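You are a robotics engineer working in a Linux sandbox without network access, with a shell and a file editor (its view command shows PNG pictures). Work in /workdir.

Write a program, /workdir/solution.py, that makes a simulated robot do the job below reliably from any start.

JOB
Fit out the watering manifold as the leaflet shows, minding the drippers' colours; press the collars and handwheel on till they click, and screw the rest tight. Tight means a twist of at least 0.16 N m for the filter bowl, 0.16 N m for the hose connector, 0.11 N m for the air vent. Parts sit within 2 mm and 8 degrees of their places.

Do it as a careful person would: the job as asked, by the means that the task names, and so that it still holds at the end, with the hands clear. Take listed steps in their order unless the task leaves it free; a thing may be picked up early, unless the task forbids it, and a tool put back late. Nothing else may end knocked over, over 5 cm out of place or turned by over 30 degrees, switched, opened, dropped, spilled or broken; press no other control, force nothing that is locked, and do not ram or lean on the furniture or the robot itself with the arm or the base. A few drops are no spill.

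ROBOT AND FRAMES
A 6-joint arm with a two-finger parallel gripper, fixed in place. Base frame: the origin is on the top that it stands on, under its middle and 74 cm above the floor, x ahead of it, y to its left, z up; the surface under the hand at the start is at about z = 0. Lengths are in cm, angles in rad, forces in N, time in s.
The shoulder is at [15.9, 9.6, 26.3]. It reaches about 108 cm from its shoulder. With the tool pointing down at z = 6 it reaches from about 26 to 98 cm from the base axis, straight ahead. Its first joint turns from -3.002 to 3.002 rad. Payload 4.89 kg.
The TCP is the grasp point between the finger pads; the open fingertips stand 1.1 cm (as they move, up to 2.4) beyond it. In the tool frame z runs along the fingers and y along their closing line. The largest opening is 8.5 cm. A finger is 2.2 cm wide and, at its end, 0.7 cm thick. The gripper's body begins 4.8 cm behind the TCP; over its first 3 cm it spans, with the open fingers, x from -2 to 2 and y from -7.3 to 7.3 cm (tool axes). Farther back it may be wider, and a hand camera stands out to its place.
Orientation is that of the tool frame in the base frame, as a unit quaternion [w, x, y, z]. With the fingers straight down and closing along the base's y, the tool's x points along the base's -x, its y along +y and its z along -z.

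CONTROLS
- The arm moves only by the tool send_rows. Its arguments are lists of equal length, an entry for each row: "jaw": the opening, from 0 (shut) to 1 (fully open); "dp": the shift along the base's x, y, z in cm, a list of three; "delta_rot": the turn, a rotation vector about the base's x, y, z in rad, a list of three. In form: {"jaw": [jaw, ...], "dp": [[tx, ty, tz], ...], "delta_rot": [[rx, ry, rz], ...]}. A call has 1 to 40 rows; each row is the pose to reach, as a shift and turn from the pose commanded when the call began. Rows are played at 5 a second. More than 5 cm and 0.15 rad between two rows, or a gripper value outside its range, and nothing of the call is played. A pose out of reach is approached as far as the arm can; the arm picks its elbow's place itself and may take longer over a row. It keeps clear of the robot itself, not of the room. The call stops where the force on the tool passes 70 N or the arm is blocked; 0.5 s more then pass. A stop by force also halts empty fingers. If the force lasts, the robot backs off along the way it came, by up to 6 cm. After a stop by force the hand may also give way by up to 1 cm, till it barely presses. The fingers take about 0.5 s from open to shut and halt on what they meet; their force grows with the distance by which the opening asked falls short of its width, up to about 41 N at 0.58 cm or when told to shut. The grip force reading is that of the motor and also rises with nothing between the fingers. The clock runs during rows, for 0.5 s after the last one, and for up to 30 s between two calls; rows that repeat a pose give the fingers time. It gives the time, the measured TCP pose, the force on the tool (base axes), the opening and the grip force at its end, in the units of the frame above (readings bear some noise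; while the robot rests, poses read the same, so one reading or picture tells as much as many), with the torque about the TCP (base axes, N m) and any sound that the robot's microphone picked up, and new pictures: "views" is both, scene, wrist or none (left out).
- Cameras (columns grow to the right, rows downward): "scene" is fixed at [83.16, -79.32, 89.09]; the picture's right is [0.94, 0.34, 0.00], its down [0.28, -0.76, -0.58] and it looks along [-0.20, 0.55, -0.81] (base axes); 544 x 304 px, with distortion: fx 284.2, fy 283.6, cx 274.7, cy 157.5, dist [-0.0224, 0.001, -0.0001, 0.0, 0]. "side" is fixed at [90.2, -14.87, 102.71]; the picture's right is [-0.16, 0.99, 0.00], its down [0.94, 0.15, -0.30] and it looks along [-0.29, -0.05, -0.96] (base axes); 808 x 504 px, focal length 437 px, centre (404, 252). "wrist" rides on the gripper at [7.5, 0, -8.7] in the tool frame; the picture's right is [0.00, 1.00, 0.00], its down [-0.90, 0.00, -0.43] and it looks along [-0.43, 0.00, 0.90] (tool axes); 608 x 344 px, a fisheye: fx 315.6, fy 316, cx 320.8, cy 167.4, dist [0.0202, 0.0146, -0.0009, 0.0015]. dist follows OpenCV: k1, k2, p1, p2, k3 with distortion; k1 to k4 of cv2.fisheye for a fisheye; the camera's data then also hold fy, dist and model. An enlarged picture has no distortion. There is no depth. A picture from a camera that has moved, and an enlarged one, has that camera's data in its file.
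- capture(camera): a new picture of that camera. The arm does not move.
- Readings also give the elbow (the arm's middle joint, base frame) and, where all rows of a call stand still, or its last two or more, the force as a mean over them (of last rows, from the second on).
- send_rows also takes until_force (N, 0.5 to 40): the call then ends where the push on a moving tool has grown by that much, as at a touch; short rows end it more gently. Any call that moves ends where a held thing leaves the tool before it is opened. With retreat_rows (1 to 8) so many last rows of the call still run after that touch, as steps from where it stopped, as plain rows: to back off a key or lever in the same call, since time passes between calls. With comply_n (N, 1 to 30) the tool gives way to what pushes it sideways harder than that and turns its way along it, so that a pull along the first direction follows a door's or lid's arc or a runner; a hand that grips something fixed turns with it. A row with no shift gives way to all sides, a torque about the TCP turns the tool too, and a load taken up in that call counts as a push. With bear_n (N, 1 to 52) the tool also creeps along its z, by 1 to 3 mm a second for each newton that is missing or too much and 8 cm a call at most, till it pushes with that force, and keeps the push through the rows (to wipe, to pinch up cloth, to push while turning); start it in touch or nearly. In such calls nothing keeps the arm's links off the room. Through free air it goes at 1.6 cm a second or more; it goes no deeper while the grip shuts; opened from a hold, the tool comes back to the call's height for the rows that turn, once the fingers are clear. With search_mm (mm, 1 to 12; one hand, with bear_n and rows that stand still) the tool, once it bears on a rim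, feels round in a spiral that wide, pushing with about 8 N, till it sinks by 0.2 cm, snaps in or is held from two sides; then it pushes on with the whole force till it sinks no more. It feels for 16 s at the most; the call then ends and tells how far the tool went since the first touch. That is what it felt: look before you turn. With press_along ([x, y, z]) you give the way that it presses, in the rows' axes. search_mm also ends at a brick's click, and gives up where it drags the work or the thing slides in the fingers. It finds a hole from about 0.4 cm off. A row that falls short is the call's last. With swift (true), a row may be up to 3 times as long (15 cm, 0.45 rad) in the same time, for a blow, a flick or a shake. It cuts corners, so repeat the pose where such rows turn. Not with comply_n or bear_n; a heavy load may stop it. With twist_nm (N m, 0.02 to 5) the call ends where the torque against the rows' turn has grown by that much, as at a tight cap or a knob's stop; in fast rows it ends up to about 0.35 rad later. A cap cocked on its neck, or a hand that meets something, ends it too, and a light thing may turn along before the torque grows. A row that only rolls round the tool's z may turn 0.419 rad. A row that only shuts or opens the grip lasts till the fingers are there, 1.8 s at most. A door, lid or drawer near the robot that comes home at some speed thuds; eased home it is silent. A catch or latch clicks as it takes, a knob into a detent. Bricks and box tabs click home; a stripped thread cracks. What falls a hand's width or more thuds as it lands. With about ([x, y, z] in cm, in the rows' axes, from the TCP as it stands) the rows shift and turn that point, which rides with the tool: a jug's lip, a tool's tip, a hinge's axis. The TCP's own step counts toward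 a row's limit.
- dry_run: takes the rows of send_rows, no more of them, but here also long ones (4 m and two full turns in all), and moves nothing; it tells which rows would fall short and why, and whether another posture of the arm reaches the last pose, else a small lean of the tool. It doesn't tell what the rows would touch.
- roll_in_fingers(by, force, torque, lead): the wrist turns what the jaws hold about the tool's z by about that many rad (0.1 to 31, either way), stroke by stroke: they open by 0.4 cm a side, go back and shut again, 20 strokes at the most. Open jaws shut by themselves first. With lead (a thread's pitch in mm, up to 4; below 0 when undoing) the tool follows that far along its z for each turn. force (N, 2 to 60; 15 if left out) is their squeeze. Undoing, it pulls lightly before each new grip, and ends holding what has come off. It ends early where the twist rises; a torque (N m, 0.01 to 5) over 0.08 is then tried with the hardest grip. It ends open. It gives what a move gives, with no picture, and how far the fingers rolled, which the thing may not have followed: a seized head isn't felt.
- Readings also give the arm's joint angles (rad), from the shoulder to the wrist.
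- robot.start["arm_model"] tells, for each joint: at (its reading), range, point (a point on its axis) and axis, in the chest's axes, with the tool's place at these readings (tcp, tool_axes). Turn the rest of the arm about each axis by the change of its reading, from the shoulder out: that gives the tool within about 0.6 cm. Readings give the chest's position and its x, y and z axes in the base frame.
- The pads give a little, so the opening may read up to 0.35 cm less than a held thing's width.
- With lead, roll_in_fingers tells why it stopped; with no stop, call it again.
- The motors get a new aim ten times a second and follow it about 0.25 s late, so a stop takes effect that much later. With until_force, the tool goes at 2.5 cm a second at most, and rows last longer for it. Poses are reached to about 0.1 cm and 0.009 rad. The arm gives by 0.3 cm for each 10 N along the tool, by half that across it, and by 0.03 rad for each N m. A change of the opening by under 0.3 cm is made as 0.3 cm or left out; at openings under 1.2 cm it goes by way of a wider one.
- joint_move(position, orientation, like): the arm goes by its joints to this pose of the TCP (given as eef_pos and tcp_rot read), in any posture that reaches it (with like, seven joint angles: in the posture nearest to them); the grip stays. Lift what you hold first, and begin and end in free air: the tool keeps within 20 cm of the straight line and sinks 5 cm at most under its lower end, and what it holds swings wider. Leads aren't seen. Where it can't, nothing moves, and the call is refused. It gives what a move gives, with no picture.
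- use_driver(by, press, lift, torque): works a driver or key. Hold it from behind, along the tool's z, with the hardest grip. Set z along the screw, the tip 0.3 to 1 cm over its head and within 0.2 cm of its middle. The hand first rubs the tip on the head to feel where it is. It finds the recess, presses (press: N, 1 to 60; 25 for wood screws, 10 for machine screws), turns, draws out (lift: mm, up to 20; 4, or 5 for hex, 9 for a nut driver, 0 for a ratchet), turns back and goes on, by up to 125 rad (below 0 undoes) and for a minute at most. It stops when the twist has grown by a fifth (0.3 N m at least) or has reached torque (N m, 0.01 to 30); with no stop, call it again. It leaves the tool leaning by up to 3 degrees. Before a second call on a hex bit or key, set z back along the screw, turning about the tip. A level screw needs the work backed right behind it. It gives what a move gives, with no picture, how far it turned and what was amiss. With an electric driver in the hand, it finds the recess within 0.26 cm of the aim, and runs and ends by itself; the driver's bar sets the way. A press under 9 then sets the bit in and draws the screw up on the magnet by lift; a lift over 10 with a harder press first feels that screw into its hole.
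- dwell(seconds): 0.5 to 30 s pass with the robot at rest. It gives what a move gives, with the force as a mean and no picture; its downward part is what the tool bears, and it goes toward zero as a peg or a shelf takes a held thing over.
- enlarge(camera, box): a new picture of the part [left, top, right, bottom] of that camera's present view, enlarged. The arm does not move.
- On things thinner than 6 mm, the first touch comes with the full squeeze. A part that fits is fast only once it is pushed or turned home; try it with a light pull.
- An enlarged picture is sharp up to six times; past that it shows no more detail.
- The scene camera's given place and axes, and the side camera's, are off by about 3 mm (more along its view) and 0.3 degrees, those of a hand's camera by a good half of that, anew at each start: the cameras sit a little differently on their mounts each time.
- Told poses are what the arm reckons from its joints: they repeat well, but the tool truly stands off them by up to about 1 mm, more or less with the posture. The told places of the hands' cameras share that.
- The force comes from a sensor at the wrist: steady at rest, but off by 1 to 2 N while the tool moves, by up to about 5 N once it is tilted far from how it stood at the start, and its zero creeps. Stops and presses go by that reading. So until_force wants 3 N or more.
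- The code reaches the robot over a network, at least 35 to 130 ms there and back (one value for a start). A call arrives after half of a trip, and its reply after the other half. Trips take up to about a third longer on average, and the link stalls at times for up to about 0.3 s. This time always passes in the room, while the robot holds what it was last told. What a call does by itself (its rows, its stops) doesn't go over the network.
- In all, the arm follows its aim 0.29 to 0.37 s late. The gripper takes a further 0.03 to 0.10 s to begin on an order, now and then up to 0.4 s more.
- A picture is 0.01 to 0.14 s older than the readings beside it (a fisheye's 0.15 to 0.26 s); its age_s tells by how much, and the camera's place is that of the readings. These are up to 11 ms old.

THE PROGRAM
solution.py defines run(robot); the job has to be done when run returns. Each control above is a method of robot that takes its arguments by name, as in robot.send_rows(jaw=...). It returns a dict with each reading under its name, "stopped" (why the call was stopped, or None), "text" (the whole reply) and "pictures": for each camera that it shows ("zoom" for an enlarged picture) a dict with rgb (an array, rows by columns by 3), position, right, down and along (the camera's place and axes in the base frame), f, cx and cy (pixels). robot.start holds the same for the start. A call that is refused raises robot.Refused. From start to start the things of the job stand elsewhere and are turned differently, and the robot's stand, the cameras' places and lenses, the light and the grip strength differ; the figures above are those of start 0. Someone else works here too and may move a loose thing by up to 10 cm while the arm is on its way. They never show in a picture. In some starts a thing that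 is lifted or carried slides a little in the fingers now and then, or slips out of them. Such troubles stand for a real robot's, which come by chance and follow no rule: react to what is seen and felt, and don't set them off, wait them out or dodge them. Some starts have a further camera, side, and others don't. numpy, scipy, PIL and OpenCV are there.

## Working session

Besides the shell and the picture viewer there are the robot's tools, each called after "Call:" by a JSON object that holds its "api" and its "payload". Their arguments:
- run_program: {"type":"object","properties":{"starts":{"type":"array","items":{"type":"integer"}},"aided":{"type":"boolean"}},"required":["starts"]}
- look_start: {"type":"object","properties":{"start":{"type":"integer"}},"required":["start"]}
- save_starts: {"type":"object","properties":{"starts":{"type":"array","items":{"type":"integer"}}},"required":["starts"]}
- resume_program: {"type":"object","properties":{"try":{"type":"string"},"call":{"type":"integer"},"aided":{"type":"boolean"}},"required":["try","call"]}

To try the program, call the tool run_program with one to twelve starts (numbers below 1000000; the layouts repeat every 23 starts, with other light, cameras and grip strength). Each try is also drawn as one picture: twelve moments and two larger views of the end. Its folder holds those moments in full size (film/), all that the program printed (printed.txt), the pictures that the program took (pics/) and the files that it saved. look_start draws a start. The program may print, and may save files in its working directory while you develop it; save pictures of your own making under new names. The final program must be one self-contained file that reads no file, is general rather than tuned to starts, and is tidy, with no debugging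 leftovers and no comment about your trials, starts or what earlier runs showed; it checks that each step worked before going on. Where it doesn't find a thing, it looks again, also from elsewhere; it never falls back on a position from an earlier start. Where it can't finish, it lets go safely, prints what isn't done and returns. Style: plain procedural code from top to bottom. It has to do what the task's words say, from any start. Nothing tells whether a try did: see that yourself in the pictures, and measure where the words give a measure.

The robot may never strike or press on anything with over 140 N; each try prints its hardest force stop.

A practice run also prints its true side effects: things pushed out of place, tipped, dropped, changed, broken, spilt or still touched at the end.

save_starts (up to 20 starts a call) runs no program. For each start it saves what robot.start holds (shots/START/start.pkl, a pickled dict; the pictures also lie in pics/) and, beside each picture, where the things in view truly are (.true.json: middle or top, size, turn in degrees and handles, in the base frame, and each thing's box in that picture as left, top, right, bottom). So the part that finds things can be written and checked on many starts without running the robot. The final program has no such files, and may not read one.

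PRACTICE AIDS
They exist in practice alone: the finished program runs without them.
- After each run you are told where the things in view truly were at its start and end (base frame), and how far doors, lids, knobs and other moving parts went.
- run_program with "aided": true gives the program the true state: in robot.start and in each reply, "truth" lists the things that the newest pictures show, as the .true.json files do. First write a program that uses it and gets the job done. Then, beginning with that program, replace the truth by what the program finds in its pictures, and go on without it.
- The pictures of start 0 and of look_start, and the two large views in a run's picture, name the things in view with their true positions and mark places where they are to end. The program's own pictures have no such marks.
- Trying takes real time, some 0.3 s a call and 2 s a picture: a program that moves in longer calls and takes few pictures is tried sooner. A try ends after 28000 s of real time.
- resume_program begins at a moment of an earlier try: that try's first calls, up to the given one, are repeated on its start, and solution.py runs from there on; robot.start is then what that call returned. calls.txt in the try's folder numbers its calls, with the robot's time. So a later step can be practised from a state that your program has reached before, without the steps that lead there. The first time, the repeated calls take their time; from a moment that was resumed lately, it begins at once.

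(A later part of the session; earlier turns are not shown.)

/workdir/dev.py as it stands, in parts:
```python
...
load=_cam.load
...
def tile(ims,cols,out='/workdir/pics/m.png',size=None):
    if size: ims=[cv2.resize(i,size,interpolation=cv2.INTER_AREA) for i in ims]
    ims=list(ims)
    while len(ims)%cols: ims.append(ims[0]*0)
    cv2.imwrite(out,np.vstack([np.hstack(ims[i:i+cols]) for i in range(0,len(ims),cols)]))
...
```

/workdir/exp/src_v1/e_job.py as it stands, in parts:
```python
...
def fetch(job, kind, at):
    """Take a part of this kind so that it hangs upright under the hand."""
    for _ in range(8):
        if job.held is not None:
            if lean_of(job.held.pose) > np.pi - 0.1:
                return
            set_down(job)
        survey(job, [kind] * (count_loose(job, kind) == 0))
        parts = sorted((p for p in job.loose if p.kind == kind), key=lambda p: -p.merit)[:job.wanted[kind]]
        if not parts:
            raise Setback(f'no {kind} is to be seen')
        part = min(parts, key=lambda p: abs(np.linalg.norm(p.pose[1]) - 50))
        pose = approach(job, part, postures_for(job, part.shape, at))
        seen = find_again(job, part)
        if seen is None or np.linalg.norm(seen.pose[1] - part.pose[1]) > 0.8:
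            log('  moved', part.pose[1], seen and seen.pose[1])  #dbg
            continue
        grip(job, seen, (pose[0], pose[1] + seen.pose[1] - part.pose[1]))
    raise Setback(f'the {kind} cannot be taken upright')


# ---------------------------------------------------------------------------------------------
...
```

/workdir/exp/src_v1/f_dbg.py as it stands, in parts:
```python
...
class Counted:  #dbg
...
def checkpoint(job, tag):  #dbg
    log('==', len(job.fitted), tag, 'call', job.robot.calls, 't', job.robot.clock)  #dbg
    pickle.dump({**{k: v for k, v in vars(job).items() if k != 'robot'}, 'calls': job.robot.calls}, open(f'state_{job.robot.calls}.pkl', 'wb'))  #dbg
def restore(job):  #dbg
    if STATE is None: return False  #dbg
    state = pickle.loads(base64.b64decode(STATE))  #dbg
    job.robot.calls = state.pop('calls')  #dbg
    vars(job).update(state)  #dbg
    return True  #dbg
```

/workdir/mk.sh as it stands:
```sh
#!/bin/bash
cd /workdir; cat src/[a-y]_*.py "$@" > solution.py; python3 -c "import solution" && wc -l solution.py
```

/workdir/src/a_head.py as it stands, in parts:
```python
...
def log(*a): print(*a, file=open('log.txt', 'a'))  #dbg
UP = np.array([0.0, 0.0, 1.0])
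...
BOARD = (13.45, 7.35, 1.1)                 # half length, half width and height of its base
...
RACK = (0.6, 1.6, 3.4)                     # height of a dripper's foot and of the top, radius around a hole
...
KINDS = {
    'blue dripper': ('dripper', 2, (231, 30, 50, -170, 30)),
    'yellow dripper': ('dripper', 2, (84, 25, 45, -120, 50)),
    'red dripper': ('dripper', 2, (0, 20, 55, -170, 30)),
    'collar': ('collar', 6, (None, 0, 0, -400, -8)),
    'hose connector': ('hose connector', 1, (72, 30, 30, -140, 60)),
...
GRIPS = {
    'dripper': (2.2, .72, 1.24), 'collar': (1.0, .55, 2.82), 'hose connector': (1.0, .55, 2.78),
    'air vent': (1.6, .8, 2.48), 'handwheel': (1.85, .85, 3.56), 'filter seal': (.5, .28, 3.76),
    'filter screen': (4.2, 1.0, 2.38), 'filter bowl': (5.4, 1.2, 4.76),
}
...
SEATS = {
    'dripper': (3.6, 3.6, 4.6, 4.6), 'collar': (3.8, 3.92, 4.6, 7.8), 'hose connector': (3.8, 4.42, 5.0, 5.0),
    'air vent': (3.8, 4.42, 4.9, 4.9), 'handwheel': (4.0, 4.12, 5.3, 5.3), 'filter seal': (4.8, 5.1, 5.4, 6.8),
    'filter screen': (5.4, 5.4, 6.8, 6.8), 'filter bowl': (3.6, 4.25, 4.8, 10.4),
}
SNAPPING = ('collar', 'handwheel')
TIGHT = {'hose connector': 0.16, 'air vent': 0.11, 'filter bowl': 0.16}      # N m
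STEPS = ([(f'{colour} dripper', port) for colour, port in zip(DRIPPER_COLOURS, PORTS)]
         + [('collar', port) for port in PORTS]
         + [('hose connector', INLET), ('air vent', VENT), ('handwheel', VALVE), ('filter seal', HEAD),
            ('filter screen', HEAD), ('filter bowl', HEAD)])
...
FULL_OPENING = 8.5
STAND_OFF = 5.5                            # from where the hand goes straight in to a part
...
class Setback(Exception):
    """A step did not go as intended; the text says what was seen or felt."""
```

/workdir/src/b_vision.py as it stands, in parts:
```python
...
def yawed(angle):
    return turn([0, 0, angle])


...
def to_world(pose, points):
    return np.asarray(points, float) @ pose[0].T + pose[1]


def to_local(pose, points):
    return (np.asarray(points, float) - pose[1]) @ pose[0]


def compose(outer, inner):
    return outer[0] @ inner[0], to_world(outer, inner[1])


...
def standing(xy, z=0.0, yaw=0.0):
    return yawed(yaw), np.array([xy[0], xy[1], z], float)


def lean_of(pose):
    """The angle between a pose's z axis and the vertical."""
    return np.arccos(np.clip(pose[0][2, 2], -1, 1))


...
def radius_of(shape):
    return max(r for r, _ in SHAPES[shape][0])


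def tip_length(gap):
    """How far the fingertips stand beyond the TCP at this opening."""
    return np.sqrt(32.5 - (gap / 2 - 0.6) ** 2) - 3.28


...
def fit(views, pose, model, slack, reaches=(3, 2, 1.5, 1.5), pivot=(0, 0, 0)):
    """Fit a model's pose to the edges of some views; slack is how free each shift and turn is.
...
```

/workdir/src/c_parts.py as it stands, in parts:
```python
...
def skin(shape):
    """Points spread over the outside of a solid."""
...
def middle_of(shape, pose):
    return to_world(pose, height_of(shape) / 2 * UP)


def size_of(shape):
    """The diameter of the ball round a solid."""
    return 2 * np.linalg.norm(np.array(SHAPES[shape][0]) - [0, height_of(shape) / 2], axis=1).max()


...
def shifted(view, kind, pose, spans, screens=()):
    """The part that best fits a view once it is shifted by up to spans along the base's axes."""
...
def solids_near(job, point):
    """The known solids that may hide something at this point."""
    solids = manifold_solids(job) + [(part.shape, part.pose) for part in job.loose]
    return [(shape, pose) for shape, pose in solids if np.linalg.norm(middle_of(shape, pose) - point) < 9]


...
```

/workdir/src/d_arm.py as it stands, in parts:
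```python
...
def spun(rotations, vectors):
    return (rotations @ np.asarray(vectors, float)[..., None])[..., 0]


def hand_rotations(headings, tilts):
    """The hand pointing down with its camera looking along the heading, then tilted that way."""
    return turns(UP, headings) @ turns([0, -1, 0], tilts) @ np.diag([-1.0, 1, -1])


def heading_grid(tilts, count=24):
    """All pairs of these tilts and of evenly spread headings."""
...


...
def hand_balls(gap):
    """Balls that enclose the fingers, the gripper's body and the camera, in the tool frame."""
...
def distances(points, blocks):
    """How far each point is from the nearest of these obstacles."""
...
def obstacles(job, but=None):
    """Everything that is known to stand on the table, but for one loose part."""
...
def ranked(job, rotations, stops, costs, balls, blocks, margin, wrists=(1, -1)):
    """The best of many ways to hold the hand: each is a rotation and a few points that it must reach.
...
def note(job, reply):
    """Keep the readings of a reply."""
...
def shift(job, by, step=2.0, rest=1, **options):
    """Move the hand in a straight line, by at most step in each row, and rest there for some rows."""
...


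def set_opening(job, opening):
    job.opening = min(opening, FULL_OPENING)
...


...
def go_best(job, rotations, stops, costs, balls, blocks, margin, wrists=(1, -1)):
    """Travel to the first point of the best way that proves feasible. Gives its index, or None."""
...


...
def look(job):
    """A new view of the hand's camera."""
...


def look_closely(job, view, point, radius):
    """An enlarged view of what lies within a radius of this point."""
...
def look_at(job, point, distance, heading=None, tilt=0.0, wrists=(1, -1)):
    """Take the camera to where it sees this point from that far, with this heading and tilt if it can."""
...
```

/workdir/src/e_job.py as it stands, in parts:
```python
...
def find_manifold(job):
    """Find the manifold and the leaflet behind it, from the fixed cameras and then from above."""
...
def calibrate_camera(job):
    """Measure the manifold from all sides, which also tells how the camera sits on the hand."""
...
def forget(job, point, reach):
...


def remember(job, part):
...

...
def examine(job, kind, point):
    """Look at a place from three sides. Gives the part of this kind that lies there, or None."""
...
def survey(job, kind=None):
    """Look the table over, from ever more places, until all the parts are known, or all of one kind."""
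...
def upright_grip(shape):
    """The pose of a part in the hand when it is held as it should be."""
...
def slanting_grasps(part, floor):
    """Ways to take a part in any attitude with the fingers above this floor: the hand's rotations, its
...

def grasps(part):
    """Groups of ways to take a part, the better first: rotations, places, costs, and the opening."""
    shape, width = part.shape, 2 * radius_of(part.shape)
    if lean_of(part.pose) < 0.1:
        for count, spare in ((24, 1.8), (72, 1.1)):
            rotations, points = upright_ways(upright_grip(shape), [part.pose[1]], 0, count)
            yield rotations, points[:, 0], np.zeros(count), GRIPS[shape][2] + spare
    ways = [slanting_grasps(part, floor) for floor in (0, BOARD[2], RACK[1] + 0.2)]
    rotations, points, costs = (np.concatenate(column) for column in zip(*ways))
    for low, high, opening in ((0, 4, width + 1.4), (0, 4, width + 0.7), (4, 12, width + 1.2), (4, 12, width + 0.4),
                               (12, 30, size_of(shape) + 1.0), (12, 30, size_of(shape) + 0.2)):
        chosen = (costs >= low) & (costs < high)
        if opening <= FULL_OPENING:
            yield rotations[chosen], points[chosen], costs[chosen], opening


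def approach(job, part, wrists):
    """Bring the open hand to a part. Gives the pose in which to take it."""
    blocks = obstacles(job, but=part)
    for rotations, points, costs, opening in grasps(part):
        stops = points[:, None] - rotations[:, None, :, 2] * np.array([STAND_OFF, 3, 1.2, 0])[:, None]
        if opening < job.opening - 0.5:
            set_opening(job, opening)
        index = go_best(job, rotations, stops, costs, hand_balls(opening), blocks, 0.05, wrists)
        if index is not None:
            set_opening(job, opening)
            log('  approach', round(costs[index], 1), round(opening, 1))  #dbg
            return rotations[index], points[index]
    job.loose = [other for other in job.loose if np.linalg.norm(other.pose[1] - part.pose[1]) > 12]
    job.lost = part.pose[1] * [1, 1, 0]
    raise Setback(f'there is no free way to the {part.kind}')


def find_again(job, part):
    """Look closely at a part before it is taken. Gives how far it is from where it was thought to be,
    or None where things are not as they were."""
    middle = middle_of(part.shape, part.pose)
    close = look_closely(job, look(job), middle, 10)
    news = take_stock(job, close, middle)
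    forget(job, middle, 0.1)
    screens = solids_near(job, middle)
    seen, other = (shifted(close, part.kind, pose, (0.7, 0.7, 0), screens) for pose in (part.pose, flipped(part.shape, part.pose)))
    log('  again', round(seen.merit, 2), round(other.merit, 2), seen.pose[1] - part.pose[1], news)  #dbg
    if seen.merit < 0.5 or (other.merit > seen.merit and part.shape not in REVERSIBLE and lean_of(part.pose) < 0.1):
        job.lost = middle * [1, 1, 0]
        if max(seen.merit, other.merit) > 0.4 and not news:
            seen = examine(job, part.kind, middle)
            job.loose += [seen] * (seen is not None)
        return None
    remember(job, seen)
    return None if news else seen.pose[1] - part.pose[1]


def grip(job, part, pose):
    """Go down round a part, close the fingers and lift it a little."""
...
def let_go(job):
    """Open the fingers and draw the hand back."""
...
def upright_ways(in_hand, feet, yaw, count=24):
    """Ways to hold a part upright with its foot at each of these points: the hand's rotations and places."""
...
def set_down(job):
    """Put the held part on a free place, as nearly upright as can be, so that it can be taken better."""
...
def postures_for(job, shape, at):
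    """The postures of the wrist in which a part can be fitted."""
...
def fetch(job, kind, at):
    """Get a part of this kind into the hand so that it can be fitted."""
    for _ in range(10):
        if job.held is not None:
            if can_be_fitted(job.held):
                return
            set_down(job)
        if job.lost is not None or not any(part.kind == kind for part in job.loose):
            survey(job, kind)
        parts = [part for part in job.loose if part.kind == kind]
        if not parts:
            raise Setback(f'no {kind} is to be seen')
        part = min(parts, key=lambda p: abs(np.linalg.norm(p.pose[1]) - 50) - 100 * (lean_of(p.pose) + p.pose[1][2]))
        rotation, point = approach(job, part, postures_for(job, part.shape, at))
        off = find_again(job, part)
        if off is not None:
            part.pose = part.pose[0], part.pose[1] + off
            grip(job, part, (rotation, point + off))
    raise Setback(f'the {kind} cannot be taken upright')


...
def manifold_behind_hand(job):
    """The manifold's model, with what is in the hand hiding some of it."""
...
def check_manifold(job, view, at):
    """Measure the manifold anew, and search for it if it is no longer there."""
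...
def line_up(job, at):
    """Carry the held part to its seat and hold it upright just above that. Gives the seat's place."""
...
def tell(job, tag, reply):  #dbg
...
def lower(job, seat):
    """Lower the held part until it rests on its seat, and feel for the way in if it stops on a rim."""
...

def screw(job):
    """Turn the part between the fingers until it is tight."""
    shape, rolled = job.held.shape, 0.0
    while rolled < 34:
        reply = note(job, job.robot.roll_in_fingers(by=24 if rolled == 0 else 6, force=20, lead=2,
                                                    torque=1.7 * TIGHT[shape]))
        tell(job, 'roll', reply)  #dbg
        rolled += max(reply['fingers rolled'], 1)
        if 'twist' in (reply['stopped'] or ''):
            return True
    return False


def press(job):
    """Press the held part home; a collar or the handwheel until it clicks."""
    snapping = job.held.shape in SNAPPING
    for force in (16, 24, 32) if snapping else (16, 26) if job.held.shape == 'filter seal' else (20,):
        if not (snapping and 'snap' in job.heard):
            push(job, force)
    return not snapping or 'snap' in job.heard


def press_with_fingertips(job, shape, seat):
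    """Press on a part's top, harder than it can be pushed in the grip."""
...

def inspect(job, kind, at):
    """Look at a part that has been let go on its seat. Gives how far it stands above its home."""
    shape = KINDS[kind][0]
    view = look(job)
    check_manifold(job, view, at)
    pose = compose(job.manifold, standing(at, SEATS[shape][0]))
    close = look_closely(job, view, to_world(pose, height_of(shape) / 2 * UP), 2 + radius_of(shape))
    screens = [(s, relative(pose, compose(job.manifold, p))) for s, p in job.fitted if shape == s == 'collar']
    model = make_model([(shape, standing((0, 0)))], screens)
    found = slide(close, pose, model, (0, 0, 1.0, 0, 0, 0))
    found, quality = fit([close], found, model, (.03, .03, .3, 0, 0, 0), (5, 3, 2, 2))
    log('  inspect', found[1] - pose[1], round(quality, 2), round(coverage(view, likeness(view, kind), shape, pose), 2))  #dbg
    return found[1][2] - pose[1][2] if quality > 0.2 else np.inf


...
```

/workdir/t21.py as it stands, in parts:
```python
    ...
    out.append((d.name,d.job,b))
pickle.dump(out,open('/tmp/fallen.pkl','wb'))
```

```bash
cd /workdir && python3 - <<'E'
import re
p='src/e_job.py'; s=open(p).read()

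a=s.index('def grasps(part):'); b=s.index('def find_again(job, part):')
s=s[:a]+'''def grasps(part):
    """Groups of ways to take a part, the better first: the opening, and the hand's rotations, its places
    on the way in, and the costs."""
    shape, width = part.shape, 2 * radius_of(part.shape)
    backs = np.array([[STAND_OFF], [3], [1.2], [0]])
    if lean_of(part.pose) < 0.1:
        for count, spare in ((24, 1.8), (72, 1.1)):
            rotations, points = upright_ways(upright_grip(shape), part.pose[1] + backs * UP, 0, count)
            yield GRIPS[shape][2] + spare, (rotations, points, np.zeros(count))
    ways = [slanting_grasps(part, floor) for floor in (0, BOARD[2], RACK[1] + 0.2)]
    rotations, points, costs = (np.concatenate(column) for column in zip(*ways))
    stops = points[:, None] - backs * rotations[:, None, :, 2]
    for low, high, opening in ((0, 4, width + 1.4), (0, 4, width + 0.7), (4, 12, width + 1.2), (4, 12, width + 0.4),
                               (12, 30, size_of(shape) + 1.0), (12, 30, size_of(shape) + 0.2)):
        chosen = (costs >= low) & (costs < high)
        if opening <= FULL_OPENING:
            yield opening, (rotations[chosen], stops[chosen], costs[chosen])


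def approach(job, part, wrists):
    """Bring the open hand to a part. Gives the pose in which to take it, or None if there is no way."""
    for opening, (rotations, stops, costs) in grasps(part):
        if opening < job.opening - 0.5:
            set_opening(job, opening)
        index = go_best(job, rotations, stops, costs, hand_balls(opening), obstacles(job, but=part), 0.05, wrists)
        if index is not None:
            set_opening(job, opening)
            log('  approach', round(costs[index], 1), round(opening, 1))  #dbg
            return rotations[index], stops[index, -1]
    return None


def ways_out(job, part):
    """The shifts that would bring a part, past all else, to where it can be taken."""
    blocks, body = obstacles(job, but=part), to_world(part.pose, skin(part.shape)) + 0.2 * UP
    for way in (length * job.manifold[0] @ yawed(k * np.pi / 4)[:, 0] for length in (2.5, 5, 8) for k in range(8)):
        moved = Record(shape=part.shape, pose=(part.pose[0], part.pose[1] + way))
        if distances(body + np.linspace(0.25 * way, way, 6)[:, None], blocks).min() > -0.15 and \\
                any(ranked(job, *ways, hand_balls(opening), blocks, 0.2) for opening, ways in grasps(moved)):
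            yield way


def drag(job, part):
    """Draw a part that cannot be taken where it lies into the open, under the shut fingertips."""
    middle, body = middle_of(part.shape, part.pose), to_world(part.pose, skin(part.shape))
    top = np.r_[middle[:2], body[:, 2].max()]
    rotations = np.repeat(hand_rotations(*heading_grid((0, 0.25, -0.25))), 3, 0)
    aside = np.tile([0, -0.7, 0.7], 72)
    points = top - spun(rotations, np.c_[aside, 0 * aside, 0 * aside + tip_length(0)])
    set_opening(job, 0)
    for way in ways_out(job, part):
        stops = points[:, None] + [3 * UP, 0 * UP, way / 2, way]
        index = go_best(job, rotations, stops, np.abs(aside), hand_balls(0), obstacles(job, but=part), 0.05)
        if index is not None:
            log('  drag', way)  #dbg
            if shift(job, -3.8 * UP, 0.2, until_force=4)['stopped']:
                shift(job, -0.15 * UP)
                shift(job, way, 0.4, until_force=12)
            shift(job, 4 * UP, 1.0)
            forget(job, middle, 1.0)
            job.lost = (middle + way) * [1, 1, 0]
            return
    forget(job, middle, 12)
    job.lost = middle * [1, 1, 0]
    raise Setback(f'there is no free way to the {part.kind}')


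'''+s[b:]

s=s.replace('''        rotation, point = approach(job, part, postures_for(job, part.shape, at))
        off = find_again(job, part)
        if off is not None:
            part.pose = part.pose[0], part.pose[1] + off
            grip(job, part, (rotation, point + off))
''','''        pose = approach(job, part, postures_for(job, part.shape, at))
        if pose is None:
            drag(job, part)
            continue
        off = find_again(job, part)
        if off is not None:
            part.pose = part.pose[0], part.pose[1] + off
            grip(job, part, (pose[0], pose[1] + off))
''')

a=s.index('def screw(job):'); b=s.index('def press(job):')
s=s[:a]+'''def screw(job):
    """Turn the part between the fingers until it is tight. One that binds early, or never, is undone."""
    rolled, bound = 0.0, False
    while rolled < 34 and not bound:
        reply = note(job, job.robot.roll_in_fingers(by=24 if rolled == 0 else 6, force=20, lead=2,
                                                    torque=1.7 * TIGHT[job.held.shape]))
        tell(job, 'roll', reply)  #dbg
        rolled += max(reply['fingers rolled'], 1)
        bound = 'twist' in (reply['stopped'] or '')
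    if bound and rolled > 12:
        return True
    reply = note(job, job.robot.roll_in_fingers(by=-min(rolled, 20) - 3, force=30, lead=-2))
    tell(job, 'undo', reply)  #dbg
    return False


'''+s[b:]

a=s.index('def inspect(job, kind, at):')
s=s[:a]+'''def is_home(job, part, at):
    """Whether a part that has been seen stands where it belongs on the manifold."""
    off = to_local(job.manifold, part.pose[1]) - (at + (SEATS[part.shape][0],))
    return np.linalg.norm(off[:2]) < 0.4 and abs(off[2]) < 0.22 and lean_of(part.pose) < 0.14


def inspect(job, kind, at):
    """Look at a part that has been let go on its seat, in doubt from three sides. Gives it as seen, or None."""
    shape, view = KINDS[kind][0], look(job)
    job.manifold = fit([view], job.manifold, manifold_behind_hand(job), (.3, .3, 0, 0, 0, .01), pivot=at + (0,))[0]
    home = compose(job.manifold, standing(at, SEATS[shape][0]))
    middle = middle_of(shape, home)
    close = look_closely(job, view, middle, 2.5 + radius_of(shape))
    part = shifted(close, kind, home, (0.06, 0.06, 1), solids_near(job, middle))
    log('  inspect', part.pose[1] - home[1], round(part.merit, 2))  #dbg
    if part.merit > 0.45 and is_home(job, part, at):
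        return part
    check_manifold(job, look_at(job, middle, 25), at)
    return examine(job, kind, middle)


def fit_part(job, kind, at):
    """Fetch a part, make it fast on its seat, and check that it is."""
    shape = KINDS[kind][0]
    fetch(job, kind, at)
    seat = line_up(job, at)
    job.heard = ''
    lower(job, seat)
    fast = screw(job) if shape in TIGHT else press(job)
    let_go(job)
    if not fast and shape in SNAPPING:
        fast = press_with_fingertips(job, shape, seat)
    part = inspect(job, kind, at)
    if part is None:
        job.lost = seat
        raise Setback(f'the {kind} is not on its seat')
    if not (fast and is_home(job, part, at)):
        remember(job, part)
        raise Setback(f'the {kind} has not gone home')
    job.wanted[kind] -= 1
    job.fitted.append((shape, standing(at, SEATS[shape][0])))


# ---------------------------------------------------------------------------------------------
# The job

def get_ready(job):
    find_manifold(job)
    calibrate_camera(job)
    survey(job)


def withdraw(job):
    """Put down whatever is still in the hand, and take the hand well clear of the work."""
    if job.held is not None:
        set_down(job)
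    if job.manifold is not None:
        look_at(job, job.manifold[1], 42)


def persist(job, tries, step, *arguments):
    """Carry out a step, anew after each setback. Tells whether it has worked in the end."""
    for _ in range(tries):
        checkpoint(job, (step.__name__,) + arguments[:1])  #dbg
        try:
            step(job, *arguments)
            return True
        except (Setback, job.robot.Refused) as setback:
            print(f'Setback: {setback}.')
            log('SETBACK', setback, job.robot.calls)  #dbg
    return False


def new_job(robot):
    """All that is known about the robot, the table and the progress of the work."""
    job = Record(robot=robot, opening=FULL_OPENING, mount=np.zeros(6), manifold=None, leaflet=None, rack=[], loose=[],
                 fitted=[], lost=None, spots=[], held=None, heard='', wanted={kind: KINDS[kind][1] for kind in KINDS})
    note(job, robot.start)
    return job


def run(robot):
    robot = Counted(robot)  #dbg
    job = new_job(robot)
    going = restore(job) or persist(job, 3, get_ready)
    while going and len(job.fitted) < len(STEPS):
        going = persist(job, 8, fit_part, *STEPS[len(job.fitted)])
    persist(job, 3, withdraw)
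    left = [kind for kind, _ in STEPS[len(job.fitted):]]
    print(f"Not fitted: {', '.join(left)}." if left else 'The manifold is fitted out.')
    print('calls', robot.calls, 'time', robot.clock)  #dbg
'''
open(p,'w').write(s)
E
cat > t22.py <<'E'
from dev import *
out=pickle.load(open('/tmp/fallen.pkl','rb'))
for name,job,part in out:
    job.fitted=[(KINDS[k][0],standing(at,SEATS[KINDS[k][0]][0])) for k,at in STEPS[:[k for k,_ in STEPS].index(part.kind)+(3 if part.kind=='collar' else 0)]]
    job.loose=[p for p in job.loose if np.linalg.norm(middle_of(p.shape,p.pose)-middle_of(part.shape,part.pose))>2]
    blocks=obstacles(job); t=time.time()
    if name in('466/11','467/6'):
        print(name, any(ranked(job,*w,hand_balls(o),blocks,.05) for o,w in grasps(part)))
        middle, body = middle_of(part.shape, part.pose), to_world(part.pose, skin(part.shape))
        top = np.r_[middle[:2], body[:, 2].max()]
        rotations = np.repeat(hand_rotations(*heading_grid((0, 0.25, -0.25))), 3, 0)
        aside = np.tile([0, -0.7, 0.7], 72)
        points = top - spun(rotations, np.c_[aside, 0 * aside, 0 * aside + tip_length(0)])
        for way in ways_out(job,part):
            stops = points[:, None] + [3 * UP, 0 * UP, way / 2, way]
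            print(way@job.manifold[0], len(ranked(job,rotations,stops,np.abs(aside),hand_balls(0),blocks,.05)), time.time()-t)
E
./mk.sh && python3 t22.py
```

```text
1828 solution.py
466/11 False
[-2.5  0.   0. ] 61 2.0608532428741455
[-5.  0.  0.] 40 2.720296859741211
[-8.  0.  0.] 40 3.339108943939209
467/6 False
[-2.5  0.  -0. ] 79 3.7223880290985107
[-5.  0. -0.] 75 5.419558763504028
[-8.  0. -0.] 96 7.325212717056274
```

Call:
{"api": "run_program", "payload": {"starts": [462,463,464,465,466]}}

```text
start 462: the program ran to its end; ended at 1090 s after 632 calls; force stops 0; side effects: none; picture: runs/028_start462/film.png
truly, at the start (base frame, cm): watering manifold middle [69.4, -33.3, 3.4], turned -53.0 degrees; blue dripper middle [68.1, -1.5, 2.7], turned -55.0 degrees; yellow dripper middle [65.7, 1.9, 2.7], turned -55.0 degrees; red dripper middle [63.3, 5.3, 2.7], turned -55.0 degrees; red dripper middle [66.9, 7.9, 2.7], turned -55.0 degrees; blue dripper middle [71.7, 1.0, 2.7], turned -55.0 degrees; yellow dripper middle [69.3, 4.4, 2.7], turned -55.0 degrees; filter seal middle [80.7, -48.3, 0.4], turned -38.0 degrees; filter screen middle [85.0, -26.9, 2.5], turned -45.0 degrees; locking collar middle [32.8, -12.2, 0.8], turned -53.0 degrees; locking collar middle [54.9, -9.2, 0.8], turned -65.0 degrees; locking collar middle [53.2, -16.4, 0.8], turned -44.0 degrees; locking collar middle [39.3, -9.5, 0.8], turned -76.0 degrees; locking collar middle [46.1, -1.6, 0.8], turned -50.0 degrees; locking collar middle [48.0, -7.8, 0.8], turned -81.0 degrees; filter bowl middle [95.7, -41.5, 3.9], turned -56.0 degrees
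truly, at the end (base frame, cm): watering manifold middle [69.4, -33.3, 3.4], turned -53.0 degrees; blue dripper middle [60.4, -26.9, 5.7], turned -78.0 degrees; yellow dripper middle [63.0, -30.3, 5.7], turned -78.0 degrees; red dripper middle [65.5, -33.6, 5.7], turned -93.0 degrees; red dripper middle [68.0, -37.0, 5.7], turned -93.0 degrees; blue dripper middle [70.5, -40.4, 5.7], turned -90.0 degrees; yellow dripper middle [73.0, -43.7, 5.7], turned -93.0 degrees; filter seal middle [74.5, -33.1, 5.2], turned -38.0 degrees; filter screen middle [74.5, -33.0, 7.9], turned -53.0 degrees; locking collar middle [73.0, -43.8, 4.6], turned -17.0 degrees; locking collar middle [68.0, -37.0, 4.6], turned -74.0 degrees; locking collar middle [65.5, -33.7, 4.6], turned -50.0 degrees; locking collar middle [70.5, -40.4, 4.6], turned -84.0 degrees; locking collar middle [62.9, -30.3, 4.6], turned -52.0 degrees; locking collar middle [60.4, -26.9, 4.6], turned -90.0 degrees; filter bowl middle [74.5, -33.0, 7.5], turned -52.0 degrees
Setback: it found no way there; nothing moved.
Setback: it found no way there; nothing moved.
Setback: it found no way there; nothing moved.
Setback: the fingers have not closed on the handwheel.
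The manifold is fitted out.
calls 632 time 1089.9

start 463: the program ran to its end; ended at 3336 s after 2141 calls; force stops 0; side effects: none; picture: runs/028_start463/film.png
truly, at the start (base frame, cm): watering manifold middle [69.1, -26.9, 3.4], turned -26.0 degrees; blue dripper middle [48.6, 1.1, 2.7], turned -68.0 degrees; yellow dripper middle [47.0, 5.0, 2.7], turned -68.0 degrees; red dripper middle [45.5, 8.9, 2.7], turned -68.0 degrees; red dripper middle [49.6, 10.6, 2.7], turned -68.0 degrees; blue dripper middle [52.7, 2.8, 2.7], turned -68.0 degrees; yellow dripper middle [51.1, 6.7, 2.7], turned -68.0 degrees; filter seal middle [79.5, -46.4, 0.4], turned -32.0 degrees; filter screen middle [87.8, -35.5, 2.5], turned -35.0 degrees; locking collar middle [31.7, -9.1, 0.8], turned -12.0 degrees; locking collar middle [40.9, -25.3, 0.8], turned -31.0 degrees; locking collar middle [50.3, -17.5, 0.8], turned -29.0 degrees; locking collar middle [38.3, -1.9, 0.8], turned -46.0 degrees; locking collar middle [45.0, -3.5, 0.8], turned -43.0 degrees; locking collar middle [53.6, -7.3, 0.8], turned -66.0 degrees; filter bowl middle [98.9, -33.1, 3.9], turned -50.0 degrees
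truly, at the end (base frame, cm): watering manifold middle [69.1, -26.9, 3.4], turned -26.0 degrees; blue dripper middle [58.1, -25.4, 5.7], turned -94.0 degrees; yellow dripper middle [63.0, -42.1, 0.7], turned 59.0 degrees; red dripper middle [69.5, -30.8, 5.7], turned -94.0 degrees; red dripper middle [65.7, -29.0, 5.7], turned -109.0 degrees; blue dripper middle [73.3, -32.7, 5.7], turned -94.0 degrees; yellow dripper middle [61.9, -27.2, 5.7], turned -94.0 degrees; filter seal middle [79.5, -46.4, 0.4], turned -32.0 degrees; filter screen middle [87.8, -35.5, 2.5], turned -35.0 degrees; locking collar middle [31.7, -9.1, 0.8], turned -12.0 degrees; locking collar middle [40.9, -25.3, 0.8], turned -31.0 degrees; locking collar middle [50.3, -17.5, 0.8], turned -29.0 degrees; locking collar middle [38.3, -1.9, 0.8], turned -46.0 degrees; locking collar middle [45.0, -3.5, 0.8], turned -43.0 degrees; locking collar middle [53.6, -7.3, 0.8], turned -66.0 degrees; filter bowl middle [98.9, -33.1, 3.9], turned -50.0 degrees
Setback: the yellow dripper has left the fingers.
Setback: the yellow dripper has left the fingers.
Setback: the yellow dripper cannot be taken upright.
Setback: the yellow dripper cannot be taken upright.
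Setback: the yellow dripper cannot be taken upright.
Setback: the yellow dripper has left the fingers.
Setback: the yellow dripper cannot be taken upright.
Setback: the yellow dripper cannot be taken upright.
Not fitted: yellow dripper, collar, collar, collar, collar, collar, collar, hose connector, air vent, handwheel, filter seal, filter screen, filter bowl.
calls 2141 time 3335.7

start 464: the program ran to its end; ended at 3808 s after 2402 calls; force stops 0; side effects: none; picture: runs/028_start464/film.png
truly, at the start (base frame, cm): watering manifold middle [70.7, -32.4, 3.4], turned -39.0 degrees; blue dripper middle [51.9, -0.4, 2.7], turned -32.0 degrees; yellow dripper middle [48.3, 1.8, 2.7], turned -32.0 degrees; red dripper middle [44.8, 4.1, 2.7], turned -32.0 degrees; red dripper middle [47.1, 7.8, 2.7], turned -32.0 degrees; blue dripper middle [54.2, 3.3, 2.7], turned -32.0 degrees; yellow dripper middle [50.7, 5.6, 2.7], turned -32.0 degrees; filter seal middle [80.5, -51.0, 0.4], turned -64.0 degrees; filter screen middle [93.3, -34.7, 2.5], turned -41.0 degrees; locking collar middle [36.4, -14.5, 0.8], turned -53.0 degrees; locking collar middle [42.2, -21.7, 0.8], turned -38.0 degrees; locking collar middle [47.2, -25.9, 0.8], turned -66.0 degrees; locking collar middle [39.4, -6.1, 0.8], turned -80.0 degrees; locking collar middle [51.1, -12.1, 0.8], turned -56.0 degrees; locking collar middle [46.0, -15.4, 0.8], turned -11.0 degrees; filter bowl middle [98.0, -40.9, 3.9], turned -80.0 degrees
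truly, at the end (base frame, cm): watering manifold middle [70.7, -32.4, 3.4], turned -39.0 degrees; blue dripper middle [60.4, -28.4, 5.7], turned -56.0 degrees; yellow dripper middle [48.3, 1.8, 2.7], turned -32.0 degrees; red dripper middle [60.0, -12.0, 0.7], turned -164.0 degrees; red dripper middle [66.9, -33.7, 5.7], turned -71.0 degrees; blue dripper middle [54.2, 3.3, 2.7], turned -32.0 degrees; yellow dripper middle [63.7, -31.1, 5.7], turned -57.0 degrees; filter seal middle [80.5, -51.0, 0.4], turned -64.0 degrees; filter screen middle [93.3, -34.7, 2.5], turned -41.0 degrees; locking collar middle [36.4, -14.5, 0.8], turned -53.0 degrees; locking collar middle [42.2, -21.7, 0.8], turned -38.0 degrees; locking collar middle [47.2, -25.9, 0.8], turned -66.0 degrees; locking collar middle [39.4, -6.1, 0.8], turned -80.0 degrees; locking collar middle [51.1, -12.1, 0.8], turned -56.0 degrees; locking collar middle [46.0, -15.4, 0.8], turned -11.0 degrees; filter bowl middle [98.0, -40.9, 3.9], turned -80.0 degrees
Setback: the red dripper has left the fingers.
Setback: the red dripper cannot be taken upright.
Setback: the red dripper cannot be taken upright.
Setback: the red dripper cannot be taken upright.
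Setback: the red dripper cannot be taken upright.
Setback: the red dripper cannot be taken upright.
Setback: the red dripper has left the fingers.
Setback: the red dripper cannot be taken upright.
Not fitted: red dripper, blue dripper, yellow dripper, collar, collar, collar, collar, collar, collar, hose connector, air vent, handwheel, filter seal, filter screen, filter bowl.
calls 2402 time 3808.3

start 465: the program ran to its end; ended at 1369 s after 768 calls; force stops 0; side effects: none; picture: runs/028_start465/film.png
truly, at the start (base frame, cm): watering manifold middle [70.0, 25.3, 3.4], turned 9.0 degrees; blue dripper middle [38.2, 39.0, 2.7], turned -8.0 degrees; yellow dripper middle [34.1, 39.6, 2.7], turned -8.0 degrees; red dripper middle [29.9, 40.2, 2.7], turned -8.0 degrees; red dripper middle [30.5, 44.6, 2.7], turned -8.0 degrees; blue dripper middle [38.8, 43.4, 2.7], turned -8.0 degrees; yellow dripper middle [34.7, 44.0, 2.7], turned -8.0 degrees; filter seal middle [94.2, 28.6, 0.4], turned 4.0 degrees; filter screen middle [92.8, 40.1, 2.5], turned 12.0 degrees; locking collar middle [39.4, 10.6, 0.8], turned 36.0 degrees; locking collar middle [33.1, 13.7, 0.8], turned 5.0 degrees; locking collar middle [41.6, 22.0, 0.8], turned -15.0 degrees; locking collar middle [24.8, 21.0, 0.8], turned 23.0 degrees; locking collar middle [30.6, 31.9, 0.8], turned 0.0 degrees; locking collar middle [41.0, 32.3, 0.8], turned 7.0 degrees; filter bowl middle [98.9, 46.0, 3.9], turned 5.0 degrees
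truly, at the end (base frame, cm): watering manifold middle [69.9, 25.3, 3.4], turned 9.0 degrees; blue dripper middle [60.2, 20.2, 5.7], turned -29.0 degrees; yellow dripper middle [64.3, 21.0, 5.7], turned -44.0 degrees; red dripper middle [68.4, 21.6, 5.7], turned -43.0 degrees; red dripper middle [72.6, 22.3, 5.7], turned -43.0 degrees; blue dripper middle [76.7, 23.0, 5.7], turned -44.0 degrees; yellow dripper middle [80.8, 23.7, 5.7], turned -44.0 degrees; filter seal middle [72.1, 30.0, 5.2], turned 39.0 degrees; filter screen middle [72.1, 29.9, 7.9], turned 15.0 degrees; locking collar middle [72.6, 22.3, 4.6], turned 49.0 degrees; locking collar middle [76.7, 23.0, 4.6], turned 15.0 degrees; locking collar middle [64.3, 21.0, 4.6], turned -22.0 degrees; locking collar middle [80.8, 23.7, 4.6], turned -135.0 degrees; locking collar middle [68.4, 21.6, 4.6], turned -21.0 degrees; locking collar middle [60.1, 20.3, 4.6], turned 16.0 degrees; filter bowl middle [72.0, 29.9, 7.5], turned 77.0 degrees
Setback: it found no way there; nothing moved.
Setback: it found no way there; nothing moved.
Setback: it found no way there; nothing moved.
Setback: the filter seal has left the fingers.
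Setback: the filter seal has left the fingers.
Setback: the filter seal has left the fingers.
The manifold is fitted out.
calls 768 time 1369.1

start 466: the program ran to its end; ended at 1190 s after 673 calls; force stops 0; side effects: none; picture: runs/028_start466/film.png
truly, at the start (base frame, cm): watering manifold middle [68.4, -30.5, 3.4], turned -17.0 degrees; blue dripper middle [54.4, -0.9, 2.7], turned -44.0 degrees; yellow dripper middle [51.3, 2.0, 2.7], turned -44.0 degrees; red dripper middle [48.3, 4.9, 2.7], turned -44.0 degrees; red dripper middle [51.3, 8.1, 2.7], turned -44.0 degrees; blue dripper middle [57.4, 2.3, 2.7], turned -44.0 degrees; yellow dripper middle [54.4, 5.2, 2.7], turned -44.0 degrees; filter seal middle [80.7, -52.5, 0.4], turned -68.0 degrees; filter screen middle [90.6, -47.3, 2.5], turned -66.0 degrees; locking collar middle [35.9, -2.3, 0.8], turned -37.0 degrees; locking collar middle [54.6, -8.9, 0.8], turned -16.0 degrees; locking collar middle [38.4, -24.3, 0.8], turned -23.0 degrees; locking collar middle [37.8, -10.3, 0.8], turned -44.0 degrees; locking collar middle [43.8, -5.6, 0.8], turned -61.0 degrees; locking collar middle [45.0, -18.0, 0.8], turned -13.0 degrees; filter bowl middle [104.1, -32.2, 3.9], turned -15.0 degrees
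truly, at the end (base frame, cm): watering manifold middle [68.4, -30.5, 3.4], turned -17.0 degrees; blue dripper middle [57.3, -30.7, 5.7], turned -76.0 degrees; yellow dripper middle [61.3, -32.0, 5.7], turned -75.0 degrees; red dripper middle [65.4, -33.1, 5.7], turned -76.0 degrees; red dripper middle [69.4, -34.4, 5.7], turned -75.0 degrees; blue dripper middle [73.4, -35.6, 5.7], turned -75.0 degrees; yellow dripper middle [77.4, -36.8, 5.7], turned -75.0 degrees; filter seal middle [72.3, -27.4, 5.2], turned -67.0 degrees; filter screen middle [72.2, -27.4, 7.9], turned -64.0 degrees; locking collar middle [77.4, -36.8, 4.6], turned -39.0 degrees; locking collar middle [65.4, -33.2, 4.6], turned -33.0 degrees; locking collar middle [61.3, -32.0, 4.6], turned 4.0 degrees; locking collar middle [73.4, -35.6, 4.6], turned -46.0 degrees; locking collar middle [69.4, -34.4, 4.6], turned -78.0 degrees; locking collar middle [57.3, -30.7, 4.6], turned -15.0 degrees; filter bowl middle [104.1, -32.2, 3.9], turned -15.0 degrees
Setback: there is no free way to the filter bowl.
Setback: there is no free way to the filter bowl.
Setback: there is no free way to the filter bowl.
Setback: there is no free way to the filter bowl.
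Setback: there is no free way to the filter bowl.
Setback: there is no free way to the filter bowl.
Setback: there is no free way to the filter bowl.
Setback: there is no free way to the filter bowl.
Not fitted: filter bowl.
calls 673 time 1190.1
```

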